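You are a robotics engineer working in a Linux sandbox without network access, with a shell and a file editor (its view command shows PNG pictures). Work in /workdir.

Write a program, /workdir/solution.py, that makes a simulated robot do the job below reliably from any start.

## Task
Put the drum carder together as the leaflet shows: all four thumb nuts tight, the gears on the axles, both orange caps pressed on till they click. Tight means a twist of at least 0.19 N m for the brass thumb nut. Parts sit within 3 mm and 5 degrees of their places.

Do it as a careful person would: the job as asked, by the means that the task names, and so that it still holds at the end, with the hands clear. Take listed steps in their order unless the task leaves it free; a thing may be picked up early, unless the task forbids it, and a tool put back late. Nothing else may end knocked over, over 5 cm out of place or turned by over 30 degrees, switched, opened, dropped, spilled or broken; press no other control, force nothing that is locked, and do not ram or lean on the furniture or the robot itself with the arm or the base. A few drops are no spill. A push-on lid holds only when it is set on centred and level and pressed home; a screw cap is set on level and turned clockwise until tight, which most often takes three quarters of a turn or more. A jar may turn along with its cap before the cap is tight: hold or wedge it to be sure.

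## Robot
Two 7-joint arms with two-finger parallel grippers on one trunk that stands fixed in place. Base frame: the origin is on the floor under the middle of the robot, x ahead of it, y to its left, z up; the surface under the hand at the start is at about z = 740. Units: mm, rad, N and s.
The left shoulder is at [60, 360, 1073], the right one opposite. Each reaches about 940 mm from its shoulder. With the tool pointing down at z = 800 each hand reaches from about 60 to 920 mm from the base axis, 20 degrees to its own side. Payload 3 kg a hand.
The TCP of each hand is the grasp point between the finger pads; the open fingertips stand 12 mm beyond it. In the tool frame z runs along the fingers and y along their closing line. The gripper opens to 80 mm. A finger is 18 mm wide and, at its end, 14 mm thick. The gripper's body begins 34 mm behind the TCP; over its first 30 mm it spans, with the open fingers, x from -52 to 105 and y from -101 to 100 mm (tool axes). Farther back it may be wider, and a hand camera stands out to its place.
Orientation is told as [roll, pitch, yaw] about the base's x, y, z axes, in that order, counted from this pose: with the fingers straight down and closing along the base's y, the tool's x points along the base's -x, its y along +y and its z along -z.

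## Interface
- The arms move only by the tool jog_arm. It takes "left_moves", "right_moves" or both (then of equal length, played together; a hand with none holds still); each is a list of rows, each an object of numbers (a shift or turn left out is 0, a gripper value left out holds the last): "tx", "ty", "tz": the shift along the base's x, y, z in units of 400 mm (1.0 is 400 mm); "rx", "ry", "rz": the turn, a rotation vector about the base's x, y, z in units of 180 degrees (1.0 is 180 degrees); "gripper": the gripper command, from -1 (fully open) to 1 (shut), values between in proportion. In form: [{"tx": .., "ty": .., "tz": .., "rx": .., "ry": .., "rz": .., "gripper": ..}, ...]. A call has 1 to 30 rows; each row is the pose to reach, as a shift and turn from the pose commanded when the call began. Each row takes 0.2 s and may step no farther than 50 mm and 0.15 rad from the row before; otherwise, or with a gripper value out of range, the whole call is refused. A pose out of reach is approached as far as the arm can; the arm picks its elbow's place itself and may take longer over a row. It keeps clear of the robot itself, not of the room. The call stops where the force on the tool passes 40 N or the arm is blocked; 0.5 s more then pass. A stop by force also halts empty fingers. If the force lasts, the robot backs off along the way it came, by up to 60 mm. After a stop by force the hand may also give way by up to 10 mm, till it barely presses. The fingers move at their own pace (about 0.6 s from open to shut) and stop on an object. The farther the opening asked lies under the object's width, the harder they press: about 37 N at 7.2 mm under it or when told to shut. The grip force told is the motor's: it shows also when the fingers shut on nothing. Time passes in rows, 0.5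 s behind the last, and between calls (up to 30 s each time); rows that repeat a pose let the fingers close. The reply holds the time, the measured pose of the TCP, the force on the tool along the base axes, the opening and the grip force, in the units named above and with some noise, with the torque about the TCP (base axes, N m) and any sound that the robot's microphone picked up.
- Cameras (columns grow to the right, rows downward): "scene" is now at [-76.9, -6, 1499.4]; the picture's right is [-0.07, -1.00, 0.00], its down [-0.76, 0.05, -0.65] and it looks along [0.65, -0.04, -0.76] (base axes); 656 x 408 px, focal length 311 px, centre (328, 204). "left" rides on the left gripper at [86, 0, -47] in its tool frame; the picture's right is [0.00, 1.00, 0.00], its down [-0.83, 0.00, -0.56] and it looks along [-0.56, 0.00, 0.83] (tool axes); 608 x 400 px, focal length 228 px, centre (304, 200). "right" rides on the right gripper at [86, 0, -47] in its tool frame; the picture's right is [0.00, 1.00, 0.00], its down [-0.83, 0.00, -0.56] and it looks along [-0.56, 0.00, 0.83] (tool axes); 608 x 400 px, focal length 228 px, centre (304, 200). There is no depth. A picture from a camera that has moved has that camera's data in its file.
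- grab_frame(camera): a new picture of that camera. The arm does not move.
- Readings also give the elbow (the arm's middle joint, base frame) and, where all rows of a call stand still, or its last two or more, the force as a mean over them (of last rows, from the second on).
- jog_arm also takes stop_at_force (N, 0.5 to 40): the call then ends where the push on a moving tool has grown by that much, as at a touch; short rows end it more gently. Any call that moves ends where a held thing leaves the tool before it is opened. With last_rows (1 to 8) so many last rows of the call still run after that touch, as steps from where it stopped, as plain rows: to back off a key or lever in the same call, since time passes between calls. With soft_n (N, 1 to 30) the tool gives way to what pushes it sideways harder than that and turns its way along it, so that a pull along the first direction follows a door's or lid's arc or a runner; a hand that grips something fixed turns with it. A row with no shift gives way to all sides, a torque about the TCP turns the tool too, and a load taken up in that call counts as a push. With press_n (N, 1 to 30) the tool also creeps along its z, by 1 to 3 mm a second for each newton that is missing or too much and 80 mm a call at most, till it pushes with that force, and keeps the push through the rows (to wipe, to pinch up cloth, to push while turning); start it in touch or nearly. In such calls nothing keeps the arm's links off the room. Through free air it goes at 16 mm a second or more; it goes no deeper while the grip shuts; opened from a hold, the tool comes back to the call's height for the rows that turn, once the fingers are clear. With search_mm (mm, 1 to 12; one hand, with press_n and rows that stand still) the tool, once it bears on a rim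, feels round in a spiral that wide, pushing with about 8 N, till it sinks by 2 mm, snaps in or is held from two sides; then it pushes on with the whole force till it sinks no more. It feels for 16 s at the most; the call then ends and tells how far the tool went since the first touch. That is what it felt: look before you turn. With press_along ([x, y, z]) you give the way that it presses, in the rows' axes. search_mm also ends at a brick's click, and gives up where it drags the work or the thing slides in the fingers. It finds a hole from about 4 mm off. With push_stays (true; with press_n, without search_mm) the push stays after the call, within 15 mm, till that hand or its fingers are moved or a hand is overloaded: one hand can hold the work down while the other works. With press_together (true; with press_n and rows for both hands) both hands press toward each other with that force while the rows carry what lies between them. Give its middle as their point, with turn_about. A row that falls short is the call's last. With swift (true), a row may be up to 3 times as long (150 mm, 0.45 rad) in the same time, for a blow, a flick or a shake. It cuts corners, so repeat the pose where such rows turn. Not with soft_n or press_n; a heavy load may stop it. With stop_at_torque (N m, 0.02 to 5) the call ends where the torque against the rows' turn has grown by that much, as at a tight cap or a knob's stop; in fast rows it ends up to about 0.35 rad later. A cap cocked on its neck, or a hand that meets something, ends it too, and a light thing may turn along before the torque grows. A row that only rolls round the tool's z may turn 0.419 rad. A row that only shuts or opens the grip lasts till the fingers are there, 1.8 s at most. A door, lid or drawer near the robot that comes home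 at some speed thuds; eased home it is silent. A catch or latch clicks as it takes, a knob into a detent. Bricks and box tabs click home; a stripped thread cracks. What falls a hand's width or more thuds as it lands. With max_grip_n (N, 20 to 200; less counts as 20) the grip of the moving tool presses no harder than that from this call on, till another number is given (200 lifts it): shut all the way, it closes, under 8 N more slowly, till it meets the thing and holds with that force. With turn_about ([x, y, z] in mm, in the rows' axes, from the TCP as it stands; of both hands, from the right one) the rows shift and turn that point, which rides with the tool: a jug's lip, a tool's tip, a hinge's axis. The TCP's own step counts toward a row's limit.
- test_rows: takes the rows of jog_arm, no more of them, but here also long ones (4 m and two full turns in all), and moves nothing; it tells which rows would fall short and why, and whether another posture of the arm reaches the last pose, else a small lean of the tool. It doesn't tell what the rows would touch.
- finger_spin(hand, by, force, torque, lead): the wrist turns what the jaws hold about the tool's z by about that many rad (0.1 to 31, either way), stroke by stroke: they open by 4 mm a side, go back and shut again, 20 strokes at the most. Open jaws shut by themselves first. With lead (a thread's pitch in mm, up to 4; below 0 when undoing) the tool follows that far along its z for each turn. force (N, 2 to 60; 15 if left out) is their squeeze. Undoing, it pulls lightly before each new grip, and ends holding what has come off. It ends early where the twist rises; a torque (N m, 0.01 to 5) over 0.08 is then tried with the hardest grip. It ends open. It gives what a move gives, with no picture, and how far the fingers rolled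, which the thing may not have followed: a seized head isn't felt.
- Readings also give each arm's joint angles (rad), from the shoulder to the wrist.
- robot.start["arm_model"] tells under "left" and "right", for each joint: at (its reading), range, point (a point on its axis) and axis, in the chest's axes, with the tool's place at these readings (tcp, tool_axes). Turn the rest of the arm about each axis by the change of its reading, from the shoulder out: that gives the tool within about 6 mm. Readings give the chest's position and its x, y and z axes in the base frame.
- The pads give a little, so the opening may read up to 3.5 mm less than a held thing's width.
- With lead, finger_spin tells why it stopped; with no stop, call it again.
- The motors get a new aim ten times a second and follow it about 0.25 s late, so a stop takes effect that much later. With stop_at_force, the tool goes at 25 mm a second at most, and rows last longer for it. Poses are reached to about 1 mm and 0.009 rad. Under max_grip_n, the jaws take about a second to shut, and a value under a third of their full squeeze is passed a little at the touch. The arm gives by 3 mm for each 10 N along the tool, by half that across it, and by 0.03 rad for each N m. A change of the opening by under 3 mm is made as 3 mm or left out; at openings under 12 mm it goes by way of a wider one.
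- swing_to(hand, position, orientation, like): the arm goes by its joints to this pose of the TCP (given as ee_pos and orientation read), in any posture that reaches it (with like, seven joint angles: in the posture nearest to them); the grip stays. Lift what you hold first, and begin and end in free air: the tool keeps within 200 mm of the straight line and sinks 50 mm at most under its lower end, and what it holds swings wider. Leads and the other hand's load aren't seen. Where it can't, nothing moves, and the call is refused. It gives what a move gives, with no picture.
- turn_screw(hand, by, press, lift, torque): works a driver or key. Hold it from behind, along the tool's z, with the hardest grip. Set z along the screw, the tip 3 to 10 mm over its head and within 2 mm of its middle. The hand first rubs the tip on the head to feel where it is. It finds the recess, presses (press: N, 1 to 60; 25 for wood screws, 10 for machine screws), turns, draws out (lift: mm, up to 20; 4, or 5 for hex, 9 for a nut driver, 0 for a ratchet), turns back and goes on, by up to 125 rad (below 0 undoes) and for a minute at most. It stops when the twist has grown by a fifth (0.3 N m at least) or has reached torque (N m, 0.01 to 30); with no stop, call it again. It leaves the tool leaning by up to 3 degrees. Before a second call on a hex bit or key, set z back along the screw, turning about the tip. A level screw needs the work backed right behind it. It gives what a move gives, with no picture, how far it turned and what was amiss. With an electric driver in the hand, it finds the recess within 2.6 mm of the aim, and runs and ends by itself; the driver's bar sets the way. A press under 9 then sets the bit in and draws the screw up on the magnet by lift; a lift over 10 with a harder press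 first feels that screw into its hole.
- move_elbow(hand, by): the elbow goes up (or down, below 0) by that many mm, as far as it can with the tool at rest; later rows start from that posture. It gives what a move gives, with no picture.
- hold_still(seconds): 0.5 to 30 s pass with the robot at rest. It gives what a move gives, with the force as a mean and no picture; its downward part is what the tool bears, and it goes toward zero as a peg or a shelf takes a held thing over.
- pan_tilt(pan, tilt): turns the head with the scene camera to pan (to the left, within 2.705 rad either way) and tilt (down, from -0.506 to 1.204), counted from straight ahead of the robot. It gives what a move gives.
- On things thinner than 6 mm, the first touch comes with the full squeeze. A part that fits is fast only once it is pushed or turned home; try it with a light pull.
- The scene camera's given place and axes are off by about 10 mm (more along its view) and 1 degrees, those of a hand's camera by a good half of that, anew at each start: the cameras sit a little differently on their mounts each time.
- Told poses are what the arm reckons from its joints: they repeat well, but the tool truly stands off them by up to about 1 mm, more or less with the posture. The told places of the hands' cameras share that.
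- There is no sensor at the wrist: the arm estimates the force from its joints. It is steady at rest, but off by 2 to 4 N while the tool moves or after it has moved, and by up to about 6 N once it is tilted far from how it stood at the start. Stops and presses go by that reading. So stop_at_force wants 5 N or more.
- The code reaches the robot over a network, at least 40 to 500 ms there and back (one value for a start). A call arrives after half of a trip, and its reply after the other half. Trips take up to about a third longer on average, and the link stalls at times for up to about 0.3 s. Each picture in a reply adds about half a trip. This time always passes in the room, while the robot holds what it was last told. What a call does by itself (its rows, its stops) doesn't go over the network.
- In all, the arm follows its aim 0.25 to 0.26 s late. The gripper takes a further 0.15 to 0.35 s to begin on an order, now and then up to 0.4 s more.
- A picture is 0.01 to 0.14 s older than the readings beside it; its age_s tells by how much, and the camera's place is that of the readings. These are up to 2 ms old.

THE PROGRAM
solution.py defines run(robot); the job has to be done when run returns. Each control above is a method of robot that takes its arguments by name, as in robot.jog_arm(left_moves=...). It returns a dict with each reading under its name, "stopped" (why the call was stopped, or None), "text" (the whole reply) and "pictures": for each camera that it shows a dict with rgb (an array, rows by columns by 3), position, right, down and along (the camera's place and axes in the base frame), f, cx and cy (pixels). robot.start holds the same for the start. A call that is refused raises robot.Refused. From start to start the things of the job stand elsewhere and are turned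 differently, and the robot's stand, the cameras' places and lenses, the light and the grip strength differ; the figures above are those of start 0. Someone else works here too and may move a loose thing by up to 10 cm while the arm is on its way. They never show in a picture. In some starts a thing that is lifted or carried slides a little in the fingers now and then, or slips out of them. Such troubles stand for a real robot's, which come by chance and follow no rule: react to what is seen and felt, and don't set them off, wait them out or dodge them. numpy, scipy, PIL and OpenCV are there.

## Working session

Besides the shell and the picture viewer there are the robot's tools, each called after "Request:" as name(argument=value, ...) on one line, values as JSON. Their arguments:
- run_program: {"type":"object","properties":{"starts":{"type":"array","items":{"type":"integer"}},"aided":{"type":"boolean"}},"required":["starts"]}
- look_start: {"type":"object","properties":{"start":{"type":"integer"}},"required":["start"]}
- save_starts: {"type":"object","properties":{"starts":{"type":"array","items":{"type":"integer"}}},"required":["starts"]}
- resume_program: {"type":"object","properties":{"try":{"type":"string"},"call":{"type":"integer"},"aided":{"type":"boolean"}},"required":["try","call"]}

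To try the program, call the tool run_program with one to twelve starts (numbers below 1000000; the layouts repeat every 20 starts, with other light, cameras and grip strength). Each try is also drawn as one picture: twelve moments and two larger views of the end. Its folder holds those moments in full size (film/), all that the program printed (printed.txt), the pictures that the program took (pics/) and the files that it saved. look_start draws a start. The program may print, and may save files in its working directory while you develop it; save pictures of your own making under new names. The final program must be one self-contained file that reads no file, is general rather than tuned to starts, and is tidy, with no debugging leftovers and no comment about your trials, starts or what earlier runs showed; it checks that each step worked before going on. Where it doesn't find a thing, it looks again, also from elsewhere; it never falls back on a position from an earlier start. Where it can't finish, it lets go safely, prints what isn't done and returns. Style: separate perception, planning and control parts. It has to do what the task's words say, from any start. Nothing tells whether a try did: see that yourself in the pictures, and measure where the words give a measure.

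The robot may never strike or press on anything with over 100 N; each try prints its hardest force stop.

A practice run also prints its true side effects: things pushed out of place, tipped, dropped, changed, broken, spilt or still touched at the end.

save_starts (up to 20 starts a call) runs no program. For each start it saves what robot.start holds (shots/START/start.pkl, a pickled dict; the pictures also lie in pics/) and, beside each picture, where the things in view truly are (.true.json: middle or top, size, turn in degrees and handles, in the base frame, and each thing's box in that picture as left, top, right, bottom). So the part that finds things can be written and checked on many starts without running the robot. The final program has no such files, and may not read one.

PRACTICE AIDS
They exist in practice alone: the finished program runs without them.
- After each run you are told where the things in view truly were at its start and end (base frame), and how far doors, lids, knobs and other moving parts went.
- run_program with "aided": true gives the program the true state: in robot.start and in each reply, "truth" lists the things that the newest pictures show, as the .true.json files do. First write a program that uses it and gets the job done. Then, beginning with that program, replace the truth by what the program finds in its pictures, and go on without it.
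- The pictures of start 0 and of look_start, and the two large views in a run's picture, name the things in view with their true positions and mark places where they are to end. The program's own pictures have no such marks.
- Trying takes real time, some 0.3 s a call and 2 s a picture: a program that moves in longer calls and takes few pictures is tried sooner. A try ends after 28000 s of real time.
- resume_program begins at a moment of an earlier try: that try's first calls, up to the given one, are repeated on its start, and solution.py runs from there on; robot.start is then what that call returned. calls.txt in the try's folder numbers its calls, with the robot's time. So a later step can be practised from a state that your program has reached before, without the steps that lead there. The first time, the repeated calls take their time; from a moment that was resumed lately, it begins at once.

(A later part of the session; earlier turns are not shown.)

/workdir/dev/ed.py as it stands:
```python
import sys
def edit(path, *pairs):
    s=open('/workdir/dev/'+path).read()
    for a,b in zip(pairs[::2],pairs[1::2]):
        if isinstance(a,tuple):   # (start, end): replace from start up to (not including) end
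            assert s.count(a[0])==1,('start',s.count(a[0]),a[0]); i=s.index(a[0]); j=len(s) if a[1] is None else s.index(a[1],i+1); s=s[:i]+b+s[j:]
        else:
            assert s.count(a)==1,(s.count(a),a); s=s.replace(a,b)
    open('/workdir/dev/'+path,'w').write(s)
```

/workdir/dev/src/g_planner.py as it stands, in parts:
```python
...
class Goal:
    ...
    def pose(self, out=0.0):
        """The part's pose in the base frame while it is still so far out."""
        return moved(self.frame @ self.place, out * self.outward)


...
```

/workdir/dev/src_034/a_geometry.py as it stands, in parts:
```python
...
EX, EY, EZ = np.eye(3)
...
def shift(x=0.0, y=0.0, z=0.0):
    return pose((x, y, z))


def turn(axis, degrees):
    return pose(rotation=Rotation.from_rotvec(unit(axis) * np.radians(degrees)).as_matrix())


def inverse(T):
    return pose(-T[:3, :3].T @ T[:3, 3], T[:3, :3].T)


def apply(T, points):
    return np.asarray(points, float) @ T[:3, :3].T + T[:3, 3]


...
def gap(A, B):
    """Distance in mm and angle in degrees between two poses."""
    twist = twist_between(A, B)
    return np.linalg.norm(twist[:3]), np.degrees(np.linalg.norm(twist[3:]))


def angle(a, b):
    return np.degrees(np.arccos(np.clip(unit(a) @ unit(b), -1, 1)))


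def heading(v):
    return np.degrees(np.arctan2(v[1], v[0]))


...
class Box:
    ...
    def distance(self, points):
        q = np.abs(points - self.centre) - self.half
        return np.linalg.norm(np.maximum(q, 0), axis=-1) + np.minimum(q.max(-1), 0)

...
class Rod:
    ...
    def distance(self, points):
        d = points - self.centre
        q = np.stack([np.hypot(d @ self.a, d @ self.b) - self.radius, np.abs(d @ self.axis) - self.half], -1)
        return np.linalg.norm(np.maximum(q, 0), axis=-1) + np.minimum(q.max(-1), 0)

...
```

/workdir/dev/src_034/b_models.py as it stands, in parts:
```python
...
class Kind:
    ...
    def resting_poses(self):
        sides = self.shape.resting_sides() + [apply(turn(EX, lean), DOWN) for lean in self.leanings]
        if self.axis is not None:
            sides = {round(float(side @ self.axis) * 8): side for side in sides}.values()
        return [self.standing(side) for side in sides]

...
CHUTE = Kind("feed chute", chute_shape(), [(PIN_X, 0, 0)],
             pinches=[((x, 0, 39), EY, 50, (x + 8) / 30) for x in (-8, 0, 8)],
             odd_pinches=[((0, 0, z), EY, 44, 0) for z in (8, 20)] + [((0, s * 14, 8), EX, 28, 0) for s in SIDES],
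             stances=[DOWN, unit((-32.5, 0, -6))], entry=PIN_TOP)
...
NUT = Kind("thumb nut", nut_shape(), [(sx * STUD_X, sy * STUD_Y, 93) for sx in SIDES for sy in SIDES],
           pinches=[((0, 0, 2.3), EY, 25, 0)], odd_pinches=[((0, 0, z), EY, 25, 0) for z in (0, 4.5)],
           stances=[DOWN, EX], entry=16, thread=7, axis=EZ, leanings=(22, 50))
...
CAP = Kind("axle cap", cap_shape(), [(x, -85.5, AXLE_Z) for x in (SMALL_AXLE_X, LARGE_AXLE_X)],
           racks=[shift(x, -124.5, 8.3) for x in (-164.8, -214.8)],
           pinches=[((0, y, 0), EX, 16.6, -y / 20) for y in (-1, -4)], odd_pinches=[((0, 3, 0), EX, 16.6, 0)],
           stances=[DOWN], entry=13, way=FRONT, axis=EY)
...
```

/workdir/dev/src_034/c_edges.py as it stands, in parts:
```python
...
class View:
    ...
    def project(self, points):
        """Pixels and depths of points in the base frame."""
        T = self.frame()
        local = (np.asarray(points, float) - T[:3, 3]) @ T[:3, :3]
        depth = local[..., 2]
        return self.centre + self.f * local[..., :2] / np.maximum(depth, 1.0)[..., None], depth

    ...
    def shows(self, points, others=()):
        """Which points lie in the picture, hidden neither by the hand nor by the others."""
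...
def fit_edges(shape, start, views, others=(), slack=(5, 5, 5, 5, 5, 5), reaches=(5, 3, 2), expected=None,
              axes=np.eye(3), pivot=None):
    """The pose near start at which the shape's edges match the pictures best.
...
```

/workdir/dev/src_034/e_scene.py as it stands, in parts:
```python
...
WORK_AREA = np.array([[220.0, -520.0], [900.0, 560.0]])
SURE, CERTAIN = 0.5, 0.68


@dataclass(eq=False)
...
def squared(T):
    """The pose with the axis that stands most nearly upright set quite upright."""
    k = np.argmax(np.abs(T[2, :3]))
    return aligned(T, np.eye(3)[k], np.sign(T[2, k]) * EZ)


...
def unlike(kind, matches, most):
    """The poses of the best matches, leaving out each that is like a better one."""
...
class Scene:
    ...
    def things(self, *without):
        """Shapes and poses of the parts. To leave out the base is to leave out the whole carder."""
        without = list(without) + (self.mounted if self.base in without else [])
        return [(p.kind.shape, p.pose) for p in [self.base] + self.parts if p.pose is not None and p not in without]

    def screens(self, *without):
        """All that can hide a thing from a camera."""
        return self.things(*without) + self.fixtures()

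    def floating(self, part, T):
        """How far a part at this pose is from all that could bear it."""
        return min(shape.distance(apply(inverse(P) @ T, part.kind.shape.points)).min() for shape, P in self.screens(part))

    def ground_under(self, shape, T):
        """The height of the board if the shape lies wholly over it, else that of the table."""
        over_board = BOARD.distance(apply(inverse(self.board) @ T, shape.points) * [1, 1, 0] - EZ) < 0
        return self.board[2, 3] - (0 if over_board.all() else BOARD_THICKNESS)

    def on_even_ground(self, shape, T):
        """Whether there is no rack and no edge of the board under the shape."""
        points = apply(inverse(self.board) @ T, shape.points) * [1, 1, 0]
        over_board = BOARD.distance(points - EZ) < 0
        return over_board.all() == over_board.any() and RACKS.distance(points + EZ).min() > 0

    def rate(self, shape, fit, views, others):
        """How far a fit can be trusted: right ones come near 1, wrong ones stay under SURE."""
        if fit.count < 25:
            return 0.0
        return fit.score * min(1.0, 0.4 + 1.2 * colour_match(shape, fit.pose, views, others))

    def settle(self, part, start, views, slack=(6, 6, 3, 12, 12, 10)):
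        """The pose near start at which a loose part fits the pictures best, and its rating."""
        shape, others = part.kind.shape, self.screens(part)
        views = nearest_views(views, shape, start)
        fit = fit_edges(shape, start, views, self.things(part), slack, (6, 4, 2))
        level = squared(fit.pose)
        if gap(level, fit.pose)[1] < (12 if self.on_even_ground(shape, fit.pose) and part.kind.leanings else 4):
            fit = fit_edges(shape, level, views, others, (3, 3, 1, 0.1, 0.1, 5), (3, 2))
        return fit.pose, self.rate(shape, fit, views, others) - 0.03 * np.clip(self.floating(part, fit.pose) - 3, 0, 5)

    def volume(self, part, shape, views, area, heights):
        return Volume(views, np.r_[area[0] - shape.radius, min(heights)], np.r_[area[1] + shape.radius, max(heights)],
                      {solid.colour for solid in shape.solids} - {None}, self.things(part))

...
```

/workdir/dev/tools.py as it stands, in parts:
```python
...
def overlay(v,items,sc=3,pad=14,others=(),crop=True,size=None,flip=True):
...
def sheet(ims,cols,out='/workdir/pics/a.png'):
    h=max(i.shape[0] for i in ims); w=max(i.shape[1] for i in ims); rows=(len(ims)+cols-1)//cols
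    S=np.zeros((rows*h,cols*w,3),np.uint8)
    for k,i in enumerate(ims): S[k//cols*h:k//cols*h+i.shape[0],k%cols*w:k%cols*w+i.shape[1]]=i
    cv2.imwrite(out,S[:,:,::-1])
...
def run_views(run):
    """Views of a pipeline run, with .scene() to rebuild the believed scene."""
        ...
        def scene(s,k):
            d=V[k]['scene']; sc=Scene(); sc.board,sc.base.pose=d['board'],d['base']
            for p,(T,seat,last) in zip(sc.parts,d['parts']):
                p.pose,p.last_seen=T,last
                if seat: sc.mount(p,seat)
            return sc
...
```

```bash
cd /workdir; grep -n "nut\|^==" truths.txt | cut -c1-90 | awk '{printf "%s\n",$0}' | sed -e 's/brass thumb nut//' | awk '/==/{printf "\n%s %s: ",$1,$2; next}{printf "%s | ", $0}' | sed -e 's/[0-9]*: */ /g' | cut -c1-260; cat > /tmp/v1.py <<'E'
exec(open('/workdir/dev/tools.py').read())
V=run_views('034_start301')
T=pose((491,-38,758))
ims=[]
for k in list(range(0,28)):
    v=V[k]
    px,d=v.project(T[:3,3]); x,y=px.astype(int)
    if not v.shows(T[:3,3][None]).all(): continue
    im=v.rgb[max(0,y-30):y+30,max(0,x-40):x+40]
    im=cv2.resize(im,None,fx=3,fy=3,interpolation=cv2.INTER_CUBIC)[::-1,::-1]; im=(255*(im/255.)**0.8).astype(np.uint8).copy(); cv2.putText(im,v.name,(3,12),0,.45,(255,255,0),1); ims.append(im)
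sheet(ims,6)
E
python /tmp/v1.py
```

```text
 ==   [396.0, 17.0, 748.0] [26.0, 26.0, 14.0] -128.0 11  |  [419.0, 170.0, 747.0] [26.0, 26.0, 14.0] 180.0 0  |  [422.0, 87.0, 748.0] [26.0, 26.0, 14.0] -174.0 13  |  [494.0, -218.0, 754.0] [26.0, 26.0, 14.0] -161.0 0  | 
 ==   [409.0, 244.0, 747.0] [26.0, 26.0, 14.0] 87.0 0  |  [417.0, 87.0, 754.0] [26.0, 26.0, 14.0] 40.0 0  |  [495.0, -44.0, 754.0] [26.0, 26.0, 14.0] 19.0 0  |  [500.0, 3.0, 754.0] [26.0, 26.0, 14.0] -57.0 0  | 
 ==   [354.0, 82.0, 748.0] [26.0, 26.0, 14.0] 178.0 13  |  [384.0, 11.0, 754.0] [26.0, 26.0, 14.0] -108.0 0  |  [443.0, 1.0, 754.0] [26.0, 26.0, 14.0] -120.0 0  |  [469.0, 234.0, 754.0] [26.0, 26.0, 14.0] -139.0 0  | 
 ==   [441.0, 310.0, 754.0] [26.0, 26.0, 14.0] -179.0 0  |  [445.0, 192.0, 754.0] [26.0, 26.0, 14.0] -70.0 0  |  [470.0, -19.0, 754.0] [26.0, 26.0, 14.0] 81.0 0  |  [487.0, 143.0, 754.0] [26.0, 26.0, 14.0] -108.0 0  | 
 ==   [353.0, 172.0, 752.0] [26.0, 26.0, 14.0] -47.0 50  |  [369.0, 218.0, 751.0] [26.0, 26.0, 14.0] 39.0 44  |  [433.0, -26.0, 754.0] [26.0, 26.0, 14.0] -86.0 0  |  [507.0, 319.0, 754.0] [26.0, 26.0, 14.0] -126.0 0  | 
 ==   [355.0, 17.0, 754.0] [26.0, 26.0, 14.0] 173.0 0  |  [439.0, -175.0, 754.0] [26.0, 26.0, 14.0] 176.0 0  |  [458.0, -18.0, 754.0] [26.0, 26.0, 14.0] 109.0 0  |  [506.0, 222.0, 754.0] [26.0, 26.0, 14.0] 70.0 0  | 
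 ==   [463.0, 259.0, 747.0] [26.0, 26.0, 14.0] -94.0 0  |  [471.0, 199.0, 747.0] [26.0, 26.0, 14.0] -161.0 0  |  [531.0, -100.0, 754.0] [26.0, 26.0, 14.0] -106.0 0  |  [553.0, -29.0, 754.0] [26.0, 26.0, 14.0] -58.0 0  | 
 ==   [405.0, 86.0, 748.0] [26.0, 26.0, 14.0] 96.0 12  |  [408.0, 193.0, 747.0] [26.0, 26.0, 14.0] -141.0 0  |  [461.0, 18.0, 754.0] [26.0, 26.0, 14.0] -72.0 0  |  [495.0, -198.0, 754.0] [26.0, 26.0, 14.0] -157.0 0  | 
 ==   [369.0, 75.0, 750.0] [26.0, 26.0, 14.0] 107.0 37  |  [383.0, -42.0, 754.0] [26.0, 26.0, 14.0] 153.0 0  |  [401.0, 12.0, 754.0] [26.0, 26.0, 14.0] -108.0 0  |  [428.0, -157.0, 754.0] [26.0, 26.0, 14.0] -88.0 0  | 
 ==   [399.0, 61.0, 751.0] [26.0, 26.0, 14.0] -1.0 41  |  [407.0, 12.0, 754.0] [26.0, 26.0, 14.0] 163.0 0  |  [422.0, 127.0, 751.0] [26.0, 26.0, 14.0] 104.0 44  |  [501.0, -140.0, 754.0] [26.0, 26.0, 14.0] -176.0 0  | 
 ==   [344.0, 67.0, 754.0] [26.0, 26.0, 14.0] -167.0 0  |  [350.0, 147.0, 747.0] [26.0, 26.0, 14.0] -99.0 0  |  [369.0, 57.0, 754.0] [26.0, 26.0, 14.0] 1.0 0  |  [418.0, -112.0, 754.0] [26.0, 26.0, 14.0] -13.0 0  | 
 ==   [415.0, 268.0, 747.0] [26.0, 26.0, 14.0] -122.0 0  |  [424.0, 320.0, 747.0] [26.0, 26.0, 14.0] 15.0 0  |  [471.0, 100.0, 754.0] [26.0, 26.0, 14.0] -73.0 0  |  [502.0, -21.0, 754.0] [26.0, 26.0, 14.0] -37.0 0  | 
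 ==   [374.0, 135.0, 754.0] [26.0, 26.0, 14.0] 74.0 0  |  [389.0, 209.0, 754.0] [26.0, 26.0, 14.0] 164.0 0  |  [437.0, 38.0, 754.0] [26.0, 26.0, 14.0] -64.0 0  |  [437.0, 97.0, 754.0] [26.0, 26.0, 14.0] 177.0 0  | 
 ==   [449.0, 88.0, 754.0] [26.0, 26.0, 14.0] -166.0 0  |  [489.0, 209.0, 754.0] [26.0, 26.0, 14.0] 156.0 0  |  [536.0, 270.0, 754.0] [26.0, 26.0, 14.0] -95.0 0  |  [556.0, -55.0, 754.0] [26.0, 26.0, 14.0] -34.0 0  | 
 ==   [444.0, -52.0, 754.0] [26.0, 26.0, 14.0] -1.0 0  |  [451.0, 12.0, 754.0] [26.0, 26.0, 14.0] -108.0 0  |  [488.0, -115.0, 754.0] [26.0, 26.0, 14.0] 121.0 0  |  [504.0, -5.0, 754.0] [26.0, 26.0, 14.0] -108.0 0  | 
 ==   [345.0, 181.0, 747.0] [26.0, 26.0, 14.0] 2.0 0  |  [354.0, 103.0, 754.0] [26.0, 26.0, 14.0] 172.0 0  |  [381.0, 270.0, 747.0] [26.0, 26.0, 14.0] 113.0 0  |  [434.0, -134.0, 754.0] [26.0, 26.0, 14.0] 137.0 0  | 
 ==   [351.0, 66.0, 750.0] [26.0, 26.0, 14.0] 99.0 38  |  [372.0, -1.0, 754.0] [26.0, 26.0, 14.0] -164.0 0  |  [415.0, -174.0, 754.0] [26.0, 26.0, 14.0] -51.0 0  |  [438.0, -93.0, 754.0] [26.0, 26.0, 14.0] -121.0 0  | 
 ==   [446.0, 53.0, 750.0] [26.0, 26.0, 14.0] 60.0 38  |  [480.0, 37.0, 754.0] [26.0, 26.0, 14.0] -157.0 0  |  [500.0, -186.0, 754.0] [26.0, 26.0, 14.0] 66.0 0  |  [538.0, -12.0, 754.0] [26.0, 26.0, 14.0] 29.0 0  | 
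 ==   [420.0, 86.0, 748.0] [26.0, 26.0, 14.0] -71.0 11  |  [483.0, -158.0, 754.0] [26.0, 26.0, 14.0] 120.0 0  |  [488.0, -27.0, 754.0] [26.0, 26.0, 14.0] -16.0 0  |  [493.0, -106.0, 754.0] [26.0, 26.0, 14.0] -113.0 0  | 
 ==   [348.0, 104.0, 754.0] [26.0, 26.0, 14.0] -174.0 0  |  [364.0, 309.0, 747.0] [26.0, 26.0, 14.0] 174.0 0  |  [414.0, 103.0, 754.0] [26.0, 26.0, 14.0] 20.0 0  |  [448.0, -6.0, 754.0] [26.0, 26.0, 14.0] -167.0 0  | 
```

View /workdir/pics/a.png

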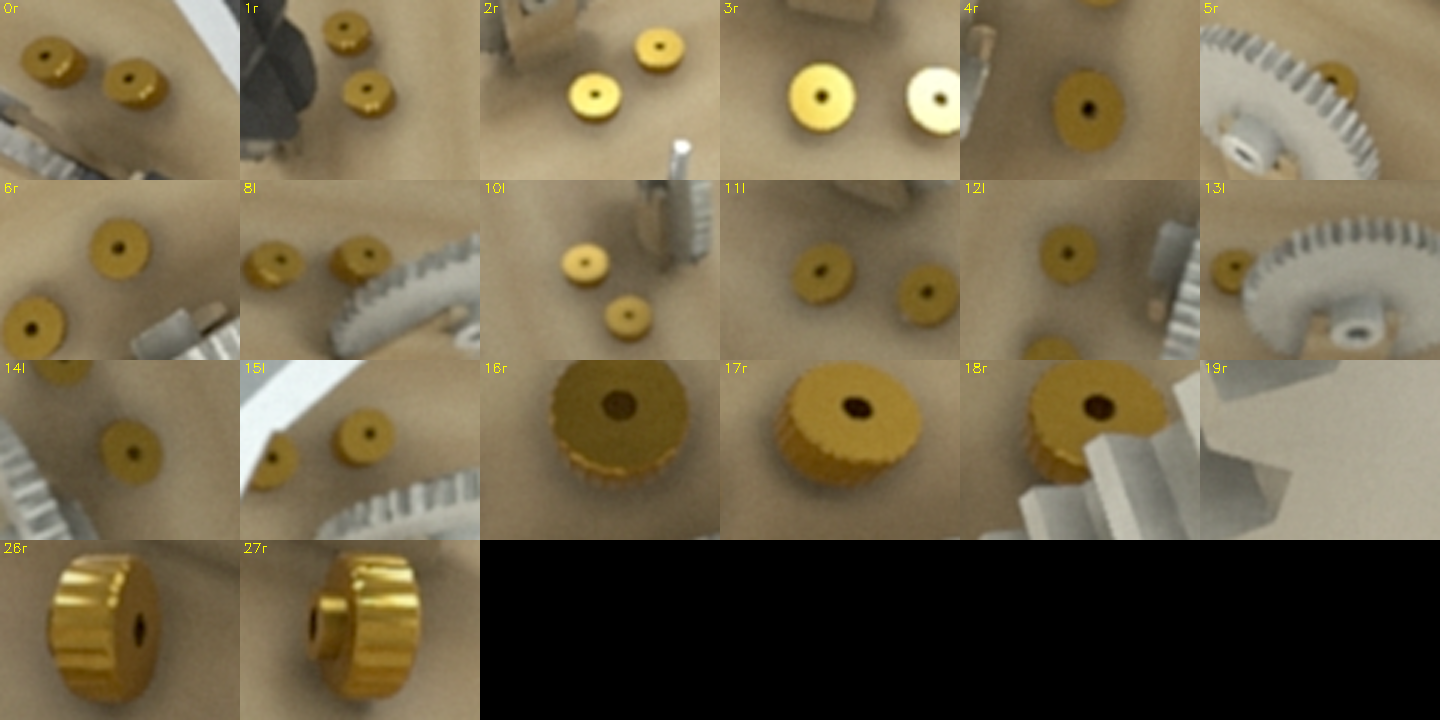

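```bash
cd /workdir; for r in 311 315; do echo == $r; grep -n -E "slipped|found|follow|trace|PLAN thumb|no way|SETBACK|SCREW|MOUNTED thumb" runs/034_start$r/log.txt | awk -F'#' '{split($2,a," "); if (a[1]>500) print}' | sed -e 's/  */ /g' | cut -c1-150 | head -75; done; sed -n 1,297p dev/src/a_geometry.py | grep -n "def \|class "
```

```text
== 311
204: 820.1 #525 trace 2 r0.87 [-76.9 -34.6 94. -0.7 -1.9 -0. ] v 151
205: 820.1 #525 MOUNTED thumb nut (-76.0, -34.0, 93)
207: 820.1 #525 PLAN thumb nut left pick [ -70 -249 16] y80 l[-10 2] o41 | put [ 77 -33 108] y40 l[-6 8] short 0.0 bs None seat 
208: 824.8 #529 follow [ 0.3 -0.6 -0.4 -0. -0. 0. ] r0.91 v 153
209: 826.5 #531 follow [-0.1 -0.1 -0.1 0. 0. -0. ] r0.90 v 154
219: 856.6 #555 trace 2 r0.88 [ 76.1 -34. 99.2 -0.3 -0.9 -140. ] v 161
221: 856.6 #555 SCREW (76.0, -34.0, 93)
237: 1034.4 #618 trace 2 r0.90 [ 75.9 -33.8 92.9 -0.9 -2. -0. ] v 167
238: 1034.4 #618 MOUNTED thumb nut (76.0, -34.0, 93)
240: 1034.4 #618 PLAN thumb nut left pick [-158 -298 8] y90 l[-10 0] o41 | put [-76 33 108] y-70 l[9 3] short 0.0 bs None seat 
242: 1042.1 #624 follow [-0.1 0.5 0.7 -0. 0. 0. ] r0.87 v 169
243: 1043.8 #626 follow [-0. 0.1 -0.2 -0. 0. 0. ] r0.87 v 170
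247: 1054.9 #633 !! SETBACK in move : the thumb nut slipped out of the fingers
252: 1070.3 #643 found [ -85.4 -110.6 3.1 -0. 0. -0. ] cpu 6
254: 1070.3 #643 PLAN thumb nut right pick [ -85 -111 14] y70 l[0 0] o41 | put [ 76 34 111] y-70 l[0 0] short 0.0 bs None seat 
257: 1088.4 #651 follow [ 0.3 -0.6 -0.4 0. -0. -0. ] r0.85 v 177
258: 1090.1 #653 follow [-0. 0.2 0.1 0. 0. 0. ] r0.88 v 178
268: 1124.9 #678 trace 2 r0.90 [ 75.6 33.2 89. 0. 0.3 109.9] v 185
270: 1124.9 #678 SCREW (76.0, 34.0, 93)
272: 1472.4 #786 !! SETBACK in screw_down : the nut does not come tight
274: 1472.4 #786 SCREW (76.0, 34.0, 93)
288: 1841.6 #897 !! SETBACK in screw_down : the nut does not come tight
290: 1841.6 #897 SCREW (76.0, 34.0, 93)
300: 2201.4 #1008 !! SETBACK in screw_down : the nut does not come tight
302: 2201.4 #1008 SCREW (76.0, 34.0, 93)
308: 2232.1 #1024 !! SETBACK in screw_down : the fingers missed the nut
310: 2232.1 #1024 SCREW (76.0, 34.0, 93)
314: 2244.3 #1033 !! SETBACK in screw_down : the carder was moved
316: 2244.3 #1033 SCREW (76.0, 34.0, 93)
318: 2594.6 #1141 !! SETBACK in screw_down : the nut does not come tight
320: 2594.6 #1141 SCREW (76.0, 34.0, 93)
329: 2949.4 #1251 !! SETBACK in screw_down : the nut does not come tight
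331: 2949.4 #1251 SCREW (76.0, 34.0, 93)
341: 3307.2 #1362 !! SETBACK in screw_down : the nut does not come tight
== 315
247: 798.9 #514 trace 2 r0.89 [-76.2 -34. 99.3 -0.4 2.2 120. ] v 158
249: 798.9 #514 SCREW (-76.0, -34.0, 93)
262: 967.2 #572 trace 2 r0.88 [-76.3 -34. 93. -0.6 -3.3 -0. ] v 164
263: 967.2 #572 MOUNTED thumb nut (-76.0, -34.0, 93)
265: 967.2 #572 PLAN thumb nut right pick [ -45 -274 15] y-80 l[-5 -1] o41 | put [-76 34 108] y-70 l[-5 -2] short 0.0 bs None seat 
268: 979.9 #579 follow [-1.3 0.8 -0.8 0. 0. -0. ] r0.87 v 166
269: 981.6 #581 follow [ 0. 0.1 -0.2 0. 0. -0. ] r0.87 v 167
271: 989.4 #586 !! SETBACK in travel : the right hand has no safe way
278: 1010.6 #605 trace 2 r0.83 [-76.3 34.1 99.5 -1.9 0.5 10. ] v 174
280: 1010.6 #605 SCREW (-76.0, 34.0, 93)
295: 1176.9 #665 trace 2 r0.88 [-76.1 33.7 92.2 3.1 -0.4 -0. ] v 180
296: 1176.9 #665 MOUNTED thumb nut (-76.0, 34.0, 93)
298: 1176.9 #665 PLAN thumb nut left pick [-116 -305 8] y-90 l[-15 0] o41 | put [ 75 -35 108] y20 l[ 5 -14] short 0.0 bs None seat 
300: 1187.4 #671 follow [ 0.5 0. 0.2 -0. -0. 0. ] r0.82 v 182
301: 1189.1 #673 follow [ 0. 0. -0.1 -0. 0. -0. ] r0.85 v 183
305: 1201.1 #679 !! SETBACK in move : the thumb nut slipped out of the fingers
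310: 1214.6 #689 found [ -62.8 -170.2 6.8 -39.9 -175.4 -0. ] cpu 6
312: 1214.6 #689 PLAN thumb nut left pick [-211 -299 8] y90 l[-15 0] o41 | put [ 77 -33 108] y20 l[-5 14] short 0.0 bs None seat 
313: 1224.9 #693 follow [ 0.6 -0.1 -0.1 -0. 0. 0. ] r0.87 v 190
314: 1226.7 #695 follow [-0. 0. -0. 0. 0. -0.] r0.85 v 191
324: 1258.9 #719 trace 2 r0.87 [ 76.1 -34. 99.6 -0.3 -1.3 -160.2] v 198
326: 1258.9 #719 SCREW (76.0, -34.0, 93)
339: 1419.4 #777 trace 2 r0.89 [ 76.4 -34.2 93.8 -2. 1.1 0. ] v 204
340: 1419.4 #777 MOUNTED thumb nut (76.0, -34.0, 93)
343: 1419.4 #777 !! SETBACK in advance : no way is found to take the thumb nut
349: 1451.8 #788 found [ -62.7 -170.2 1.9 0. 0.1 -0. ] cpu 6
351: 1451.8 #788 PLAN thumb nut left pick [ -63 -169 15] y90 l[-10 0] o41 | put [-246 -159 20] y120 l[-9 -5] short 0.0 bs None SPARE 
353: 1464.5 #792 follow [ 0.3 0.2 5.2 -155.5 -90.7 -0. ] r0.00 v 210
354: 1464.5 #792 !! SETBACK in take : the thumb nut is not where it was
357: 1464.5 #792 !! SETBACK in advance : no way is found to take the thumb nut
362: 1494.1 #802 found [ -62.8 -170.4 2. 0. 0.1 -0. ] cpu 6
364: 1494.1 #802 PLAN thumb nut left pick [ -63 -169 15] y100 l[-10 -2] o41 | put [-246 -159 20] y120 l[-9 -5] short 0.0 bs None SPARE 
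366: 1506.4 #806 follow [ 0.2 0. 5. -100.7 -149.2 -0. ] r0.00 v 216
367: 1506.4 #806 !! SETBACK in take : the thumb nut is not where it was
370: 1506.4 #806 !! SETBACK in advance : no way is found to take the thumb nut
375: 1536.2 #816 found [ -63. -170.4 1.8 0. 0.1 -0. ] cpu 6
377: 1536.2 #816 PLAN thumb nut left pick [ -63 -169 15] y90 l[-10 0] o41 | put [-246 -159 20] y120 l[-9 -5] short 0.0 bs None SPARE 
378: 1549.2 #820 follow [ 0.2 0.1 1.1 -0. 0. -0. ] r0.75 v 222
379: 1550.9 #822 follow [-0. -0.1 0. 0. 0. -0. ] r0.77 v 223
383: 1579.3 #845 follow [ 1.3 -0.5 -3.8 0.1 -0. -0. ] r0.79 v 230
385: 1579.3 #845 PLAN thumb nut left pick [-245 -158 14] y100 l[-5 -1] o41 | put [ 77 34 111] y-40 l[3 4] short 0.0 bs None seat 
387: 1588.2 #851 follow [-0. -0. -0. 0. -0. 0.] r0.77 v 232
388: 1590.0 #853 follow [-0.1 0.1 0.1 -0. 0. -0. ] r0.78 v 233
395: 1618.7 #877 trace 2 r0.52 [ 76.3 33.3 101.4 0.5 0.7 140. ] v 240
396: 1618.7 #877 trace 2 r0.53 [ 76.4 33.2 101.6 1. 1.1 140. ] v 240
398: 1618.7 #877 SCREW (76.0, 34.0, 93)
402: 1642.6 #891 !! SETBACK in screw_down : the fingers missed the nut
404: 1642.6 #891 SCREW (76.0, 34.0, 93)
408: 1665.9 #905 !! SETBACK in screw_down : the fingers missed the nut
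410: 1665.9 #905 SCREW (76.0, 34.0, 93)
413: 1688.4 #918 !! SETBACK in screw_down : the fingers missed the nut
415: 1688.4 #918 SCREW (76.0, 34.0, 93)
419: 1712.7 #932 !! SETBACK in screw_down : the fingers missed the nut
24:def unit(v):
29:def pose(position=(0, 0, 0), rotation=np.eye(3)):
35:def shift(x=0.0, y=0.0, z=0.0):
39:def turn(axis, degrees):
43:def inverse(T):
47:def apply(T, points):
51:def moved(T, offset):
56:def twisted(T, twist):
61:def twist_between(A, B):
65:def gap(A, B):
71:def angle(a, b):
75:def heading(v):
79:def wrap(degrees):
83:def nearest_rotation(M):
88:def aligned(T, own_axis, direction):
97:def spread(length, step):
103:class Box:
106:    def __init__(self, x, y, z, colour=None, outlined=True):
111:    def distance(self, points):
115:    def blocks(self, points, eye):
122:    def surface(self, step):
132:    def hull(self, step):
138:    def edges(self, eye, step):
150:class Rod:
153:    def __init__(self, axis, radius, limits, centre=(0, 0, 0), colour=None, outlined=True, ends=(-1, 1)):
161:    def distance(self, points):
166:    def blocks(self, points, eye):
178:    def ring(self, radius, step):
182:    def surface(self, step):
192:    def hull(self, step):
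196:    def edges(self, eye, step):
211:def facing_edge(points, tangent, n1, n2, width1, width2, eye):
224:class Mark:
227:    def __init__(self, points, tangents, normal):
232:    def circle(cls, centre, normal, radius):
238:    def line(cls, corners, normal, step=4.0):
246:    def edges(self, eye, step):
252:class Shape:
255:    def __init__(self, solids, marks=(), cuts=(), bulk=(), step=4.0, grain=6.0):
265:    def joined(cls, pieces):
267:        def gathered(name):
274:    def distance(self, points):
277:    def blocks(self, points, eye):
280:    def edges(self, eye):
289:    def resting_sides(self):
```

```bash
cd /workdir; cat > /tmp/p7.py <<'E'
import sys; sys.path.insert(0,'/workdir/dev')
from ed import edit
edit('src/e_scene.py',
('    def floating(self, part, T):','    def ground_under'),
'''    def clearances(self, part, T):
        """How far each point of a part at this pose is from all other things. Inside them it is below 0."""
        return np.min([shape.distance(apply(inverse(P) @ T, part.kind.shape.points)) for shape, P in self.screens(part)], 0)

''',
('        level = squared(fit.pose)\n','    def volume('),
'''        rating, level = self.rate(shape, fit, views, others), squared(fit.pose)
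        tilt = gap(level, fit.pose)[1]
        if tilt < 15:
            flat = fit_edges(shape, level, views, others, (3, 3, 1, 0.1, 0.1, 5), (3, 2))
            flat_rating = self.rate(shape, flat, views, others)
            lies_flat = tilt < (12 if self.on_even_ground(shape, fit.pose) and part.kind.leanings else 4)
            if lies_flat or flat_rating > rating - 0.06 and self.on_even_ground(shape, fit.pose):
                fit, rating = flat, flat_rating
        return fit.pose, rating - 0.03 * np.clip(self.clearances(part, fit.pose).min() - 3, 0, 5)

    def best_stance(self, part, found, views):
        """A small part looks much the same in several stances, so all are tried at the place where it was found.

        One in which it would hover, or lie inside what bears it, counts against the stance."""
        kind, shape = part.kind, part.kind.shape
        if shape.radius > SMALL:
            return found
        ground, starts = self.ground_under(shape, found[0]), []
        for rest, yaw in itertools.product(kind.resting_poses(), range(0, 360, 24)):
            T = shift(*found[0][:2, 3], ground) @ turn(EZ, yaw) @ rest
            starts.append((0, T if found[0][2, 3] < T[2, 3] + 9 else pose(found[0][:3, 3], T[:3, :3])))
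        fits = [found] + [self.settle(part, T, views, (4, 4, 2, 6, 6, 12)) for T in unlike(kind, starts, len(starts))]
        return max(((T, rating - 0.05 * np.clip(abs(np.percentile(self.clearances(part, T), 5)) - 1.5, 0, 4))
                    for T, rating in fits), key=lambda fit: fit[1])

''',
'SURE, CERTAIN = 0.5, 0.68\n','SURE, CERTAIN = 0.5, 0.68\nSMALL = 22.0\n')
E
python /tmp/p7.py; cat > /tmp/t1.py <<'E'
exec(open('/workdir/dev/tools.py').read())
import time
print(NUT.shape.radius,CAP.shape.radius,CHUTE.shape.radius,[round(angle(r[:3,2],EZ)) for r in NUT.resting_poses()],[round(angle(r[:3,1],EZ)) for r in CAP.resting_poses()])
def test(run,ks,c,tag):
    V=run_views(run); sc=V.scene(ks[-1]); vs=[V[k] for k in ks]
    c=apply(sc.board,np.array(c,float))
    part=min([p for p in sc.parts if p.kind is NUT and not p.seat],key=lambda p:0 if p.pose is None else np.linalg.norm(p.pose[:3,3]-c))
    part.pose=None
    t=time.process_time(); f=sc.settle(part,pose(c),vs); b=sc.best_stance(part,f,vs)
    print(run,tag,ks,'| upright r%.2f z%.1f tilt %.0f | best r%.2f z%.1f tilt %.0f head %.0f cpu %.1f'%(f[1],f[0][2,3]-sc.board[2,3],angle(f[0][:3,2],EZ),b[1],b[0][2,3]-sc.board[2,3],angle(b[0][:3,2],EZ),heading(b[0][:3,2]),time.process_time()-t),flush=True)
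test('034_start301',[26,27],(60,-146,9),'rim')
for k in (241,236,231,226,221): test('034_start301',list(range(k,k+5)),(60,-146,9),'rim')
test('034_start311',[176,177],(-85,-111,4),'flip'); test('034_start311',[176,177,178],(-85,-111,4),'flip')
V=run_views('034_start311'); print([(k,V.data[k]['call']) for k in range(170,179)])
test('034_start311',[172,173,174,175],(-85,-111,4),'flip')
for ks in ([209,210],[215,216],[221,222],[221,222,223],[205,206,207,208],[211,212,213,214],[217,218,219,220]): test('034_start315',ks,(-63,-170,4),'flip')
test('034_start315',[231,232,233],(-245,-158,4),'flip')
test('034_start315',[165,166,167],(-45,-274,7),'up'); test('034_start315',[181,182],(-116,-305,0),'up'); test('034_start311',[152,153],(-70,-249,7),'up'); test('034_start301',[16,17],(21,-151,7),'up')
test('034_start301',list(range(16)),(66,-141,7),'up')
E
OMP_NUM_THREADS=1 python /tmp/t1.py
```

```text
14.480724791366368 11.644558902009722 44.15880433163923 [41, 90, 0, 180, 22, 50] [90, 180, 0]
034_start301 rim [26, 27] | upright r0.53 z9.2 tilt 0 | best r0.72 z11.3 tilt 89 head -81 cpu 1.9
034_start301 rim [241, 242, 243, 244, 245] | upright r0.61 z8.7 tilt 0 | best r0.87 z11.9 tilt 88 head 99 cpu 3.2
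034_start301 rim [236, 237, 238, 239, 240] | upright r0.62 z9.8 tilt 0 | best r0.85 z12.0 tilt 89 head 99 cpu 3.4
034_start301 rim [231, 232, 233, 234, 235] | upright r0.66 z10.2 tilt 0 | best r0.85 z11.8 tilt 88 head 99 cpu 3.2
034_start301 rim [226, 227, 228, 229, 230] | upright r0.57 z9.8 tilt 16 | best r0.85 z11.9 tilt 88 head 99 cpu 3.6
034_start301 rim [221, 222, 223, 224, 225] | upright r0.61 z10.4 tilt 0 | best r0.86 z12.1 tilt 88 head 98 cpu 3.7
034_start311 flip [176, 177] | upright r0.88 z2.7 tilt 0 | best r0.88 z7.3 tilt 180 head 79 cpu 2.1
034_start311 flip [176, 177, 178] | upright r0.87 z2.7 tilt 0 | best r0.86 z7.4 tilt 180 head 67 cpu 2.3
[(170, 626), (171, 629), (172, 637), (173, 639), (174, 641), (175, 643), (176, 649), (177, 651), (178, 653)]
034_start311 flip [172, 173, 174, 175] | upright r0.91 z3.0 tilt 0 | best r0.89 z8.0 tilt 180 head -176 cpu 3.7
034_start315 flip [209, 210] | upright r0.68 z2.5 tilt 0 | best r0.76 z7.0 tilt 180 head 6 cpu 2.2
034_start315 flip [215, 216] | upright r0.69 z2.3 tilt 0 | best r0.83 z7.0 tilt 180 head 3 cpu 2.3
034_start315 flip [221, 222] | upright r0.77 z2.8 tilt 0 | best r0.79 z7.4 tilt 180 head -39 cpu 1.8
034_start315 flip [221, 222, 223] | upright r0.75 z2.8 tilt 0 | best r0.81 z7.6 tilt 180 head -166 cpu 2.7
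034_start315 flip [205, 206, 207, 208] | upright r0.90 z1.8 tilt 0 | best r0.85 z7.0 tilt 180 head -37 cpu 3.1
034_start315 flip [211, 212, 213, 214] | upright r0.90 z1.9 tilt 0 | best r0.85 z7.1 tilt 180 head 32 cpu 3.0
034_start315 flip [217, 218, 219, 220] | upright r0.90 z1.7 tilt 0 | best r0.86 z6.9 tilt 180 head 58 cpu 2.9
034_start315 flip [231, 232, 233] | upright r0.77 z2.8 tilt 0 | best r0.83 z7.5 tilt 180 head 156 cpu 3.4
034_start315 up [165, 166, 167] | upright r0.87 z6.1 tilt 0 | best r0.87 z6.1 tilt 0 head 14 cpu 3.6
034_start315 up [181, 182] | upright r0.82 z0.2 tilt 0 | best r0.82 z0.2 tilt 0 head 138 cpu 3.0
034_start311 up [152, 153] | upright r0.91 z6.9 tilt 0 | best r0.92 z6.9 tilt 0 head 34 cpu 2.4
034_start301 up [16, 17] | upright r0.85 z6.1 tilt 0 | best r0.85 z6.1 tilt 0 head -105 cpu 2.5Traceback (most recent call last):
  File "/tmp/t1.py", line 19, in <module>
    test('034_start301',list(range(16)),(66,-141,7),'up')
    ~~~~^^^^^^^^^^^^^^^^^^^^^^^^^^^^^^^^^^^^^^^^^^^^^^^^^
  File "/tmp/t1.py", line 6, in test
    c=apply(sc.board,np.array(c,float))
  File "all", line 48, in apply
TypeError: 'NoneType' object is not subscriptable
```

```bash
cd /workdir; sed -n 250,297p dev/src/a_geometry.py; sed -n 150,160p dev/src/a_geometry.py; cat > /tmp/t1.py <<'E'
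exec(open('/workdir/dev/tools.py').read())
V=run_views('034_start301'); sc=V.scene(27); vs=[V[26],V[27]]
c=apply(sc.board,np.array((60,-146,9.)))
part=min([p for p in sc.parts if p.kind is NUT and not p.seat],key=lambda p:0 if p.pose is None else np.linalg.norm(p.pose[:3,3]-c)); part.pose=None
f=sc.settle(part,pose(c),vs); b=sc.best_stance(part,f,vs)
F=shift(z=2.35)@turn(EX,180)@shift(z=-2.35)
b2=sc.settle(part,b[0]@F,vs,(4,4,2,6,6,12)); print(b[1],b2[1],b[0][:3,3],b2[0][:3,3],f[0][:3,3],angle(b2[0][:3,2],EZ))
sheet([overlay(v,[(NUT.shape,T)],size=(330,330)) for T in (b[0],b2[0]) for v in vs],4)
E
python /tmp/t1.py
```

```text
class Shape:
    """A rigid thing made of solids, with marks on their faces and cuts where edges are missing."""

    def __init__(self, solids, marks=(), cuts=(), bulk=(), step=4.0, grain=6.0):
        self.solids, self.marks, self.cuts, self.step = list(solids), list(marks), list(cuts), step
        self.bulk = list(bulk)
        self.body = self.solids + self.bulk
        self.points = np.vstack([s.hull(grain) for s in self.body])
        self.low, self.high = self.points.min(0), self.points.max(0)
        self.centre = (self.low + self.high) / 2
        self.radius = np.linalg.norm(self.points - self.centre, axis=1).max()

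    @classmethod
    def joined(cls, pieces):
        """One shape out of pairs of a shape and its offset."""
        def gathered(name):
            found = [(copy.copy(item), offset) for shape, offset in pieces for item in getattr(shape, name)]
            for item, offset in found:
                item.centre = item.centre + offset
            return [item for item, _ in found]
        return cls(*map(gathered, ("solids", "marks", "cuts", "bulk")), step=5.0)

    def distance(self, points):
        return np.min([s.distance(points) for s in self.body], 0)

    def blocks(self, points, eye):
        return np.any([s.blocks(points, eye) for s in self.solids], 0)

    def edges(self, eye):
        """The edge samples that the shape itself does not hide from the eye."""
        rows = np.vstack([e for s in self.solids if s.outlined for e in s.edges(eye, self.step)]
                         + [np.zeros((0, 10))])
        for cut in self.cuts:
            rows = rows[cut.distance(rows[:, :3]) > 0]
        rows = np.vstack([rows] + [e for m in self.marks for e in m.edges(eye, self.step)])
        return rows[~self.blocks(rows[:, :3] + 0.6 * rows[:, 6:9], eye)]

    def resting_sides(self):
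        """The shape's own directions that can point down on a flat top, but for tall stances."""
        mass = np.average([s.centre for s in self.solids], 0, [s.volume for s in self.solids])
        hull, sides = ConvexHull(self.points - mass), []
        for corners, plane in zip(hull.points[hull.simplices], hull.equations):
            shares = np.linalg.lstsq(corners.T, plane[:3], rcond=None)[0]
            if shares.min() > -1e-9 and -plane[3] < 47 and all(angle(plane[:3], side) > 5 for side in sides):
                sides.append(plane[:3])
        return sides
class Rod:
    """A cylinder along axis 0, 1 or 2, between two limits, through the point centre."""

    def __init__(self, axis, radius, limits, centre=(0, 0, 0), colour=None, outlined=True, ends=(-1, 1)):
        self.axis, self.a, self.b = np.roll(np.eye(3), -axis, 0)
        self.radius, self.half = radius, abs(limits[1] - limits[0]) / 2
        self.centre = np.array(centre, float)
        self.centre[axis] = np.mean(limits)
        self.colour, self.outlined, self.ends = colour, outlined, ends
        self.volume = 2 * np.pi * radius ** 2 * self.half

0.7178047157692935 0.7596113440151867 [492.23 -35.25 759.18] [492.88 -39.64 759.48] [493.71 -34.52 757.08] 90.79887980390751
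```

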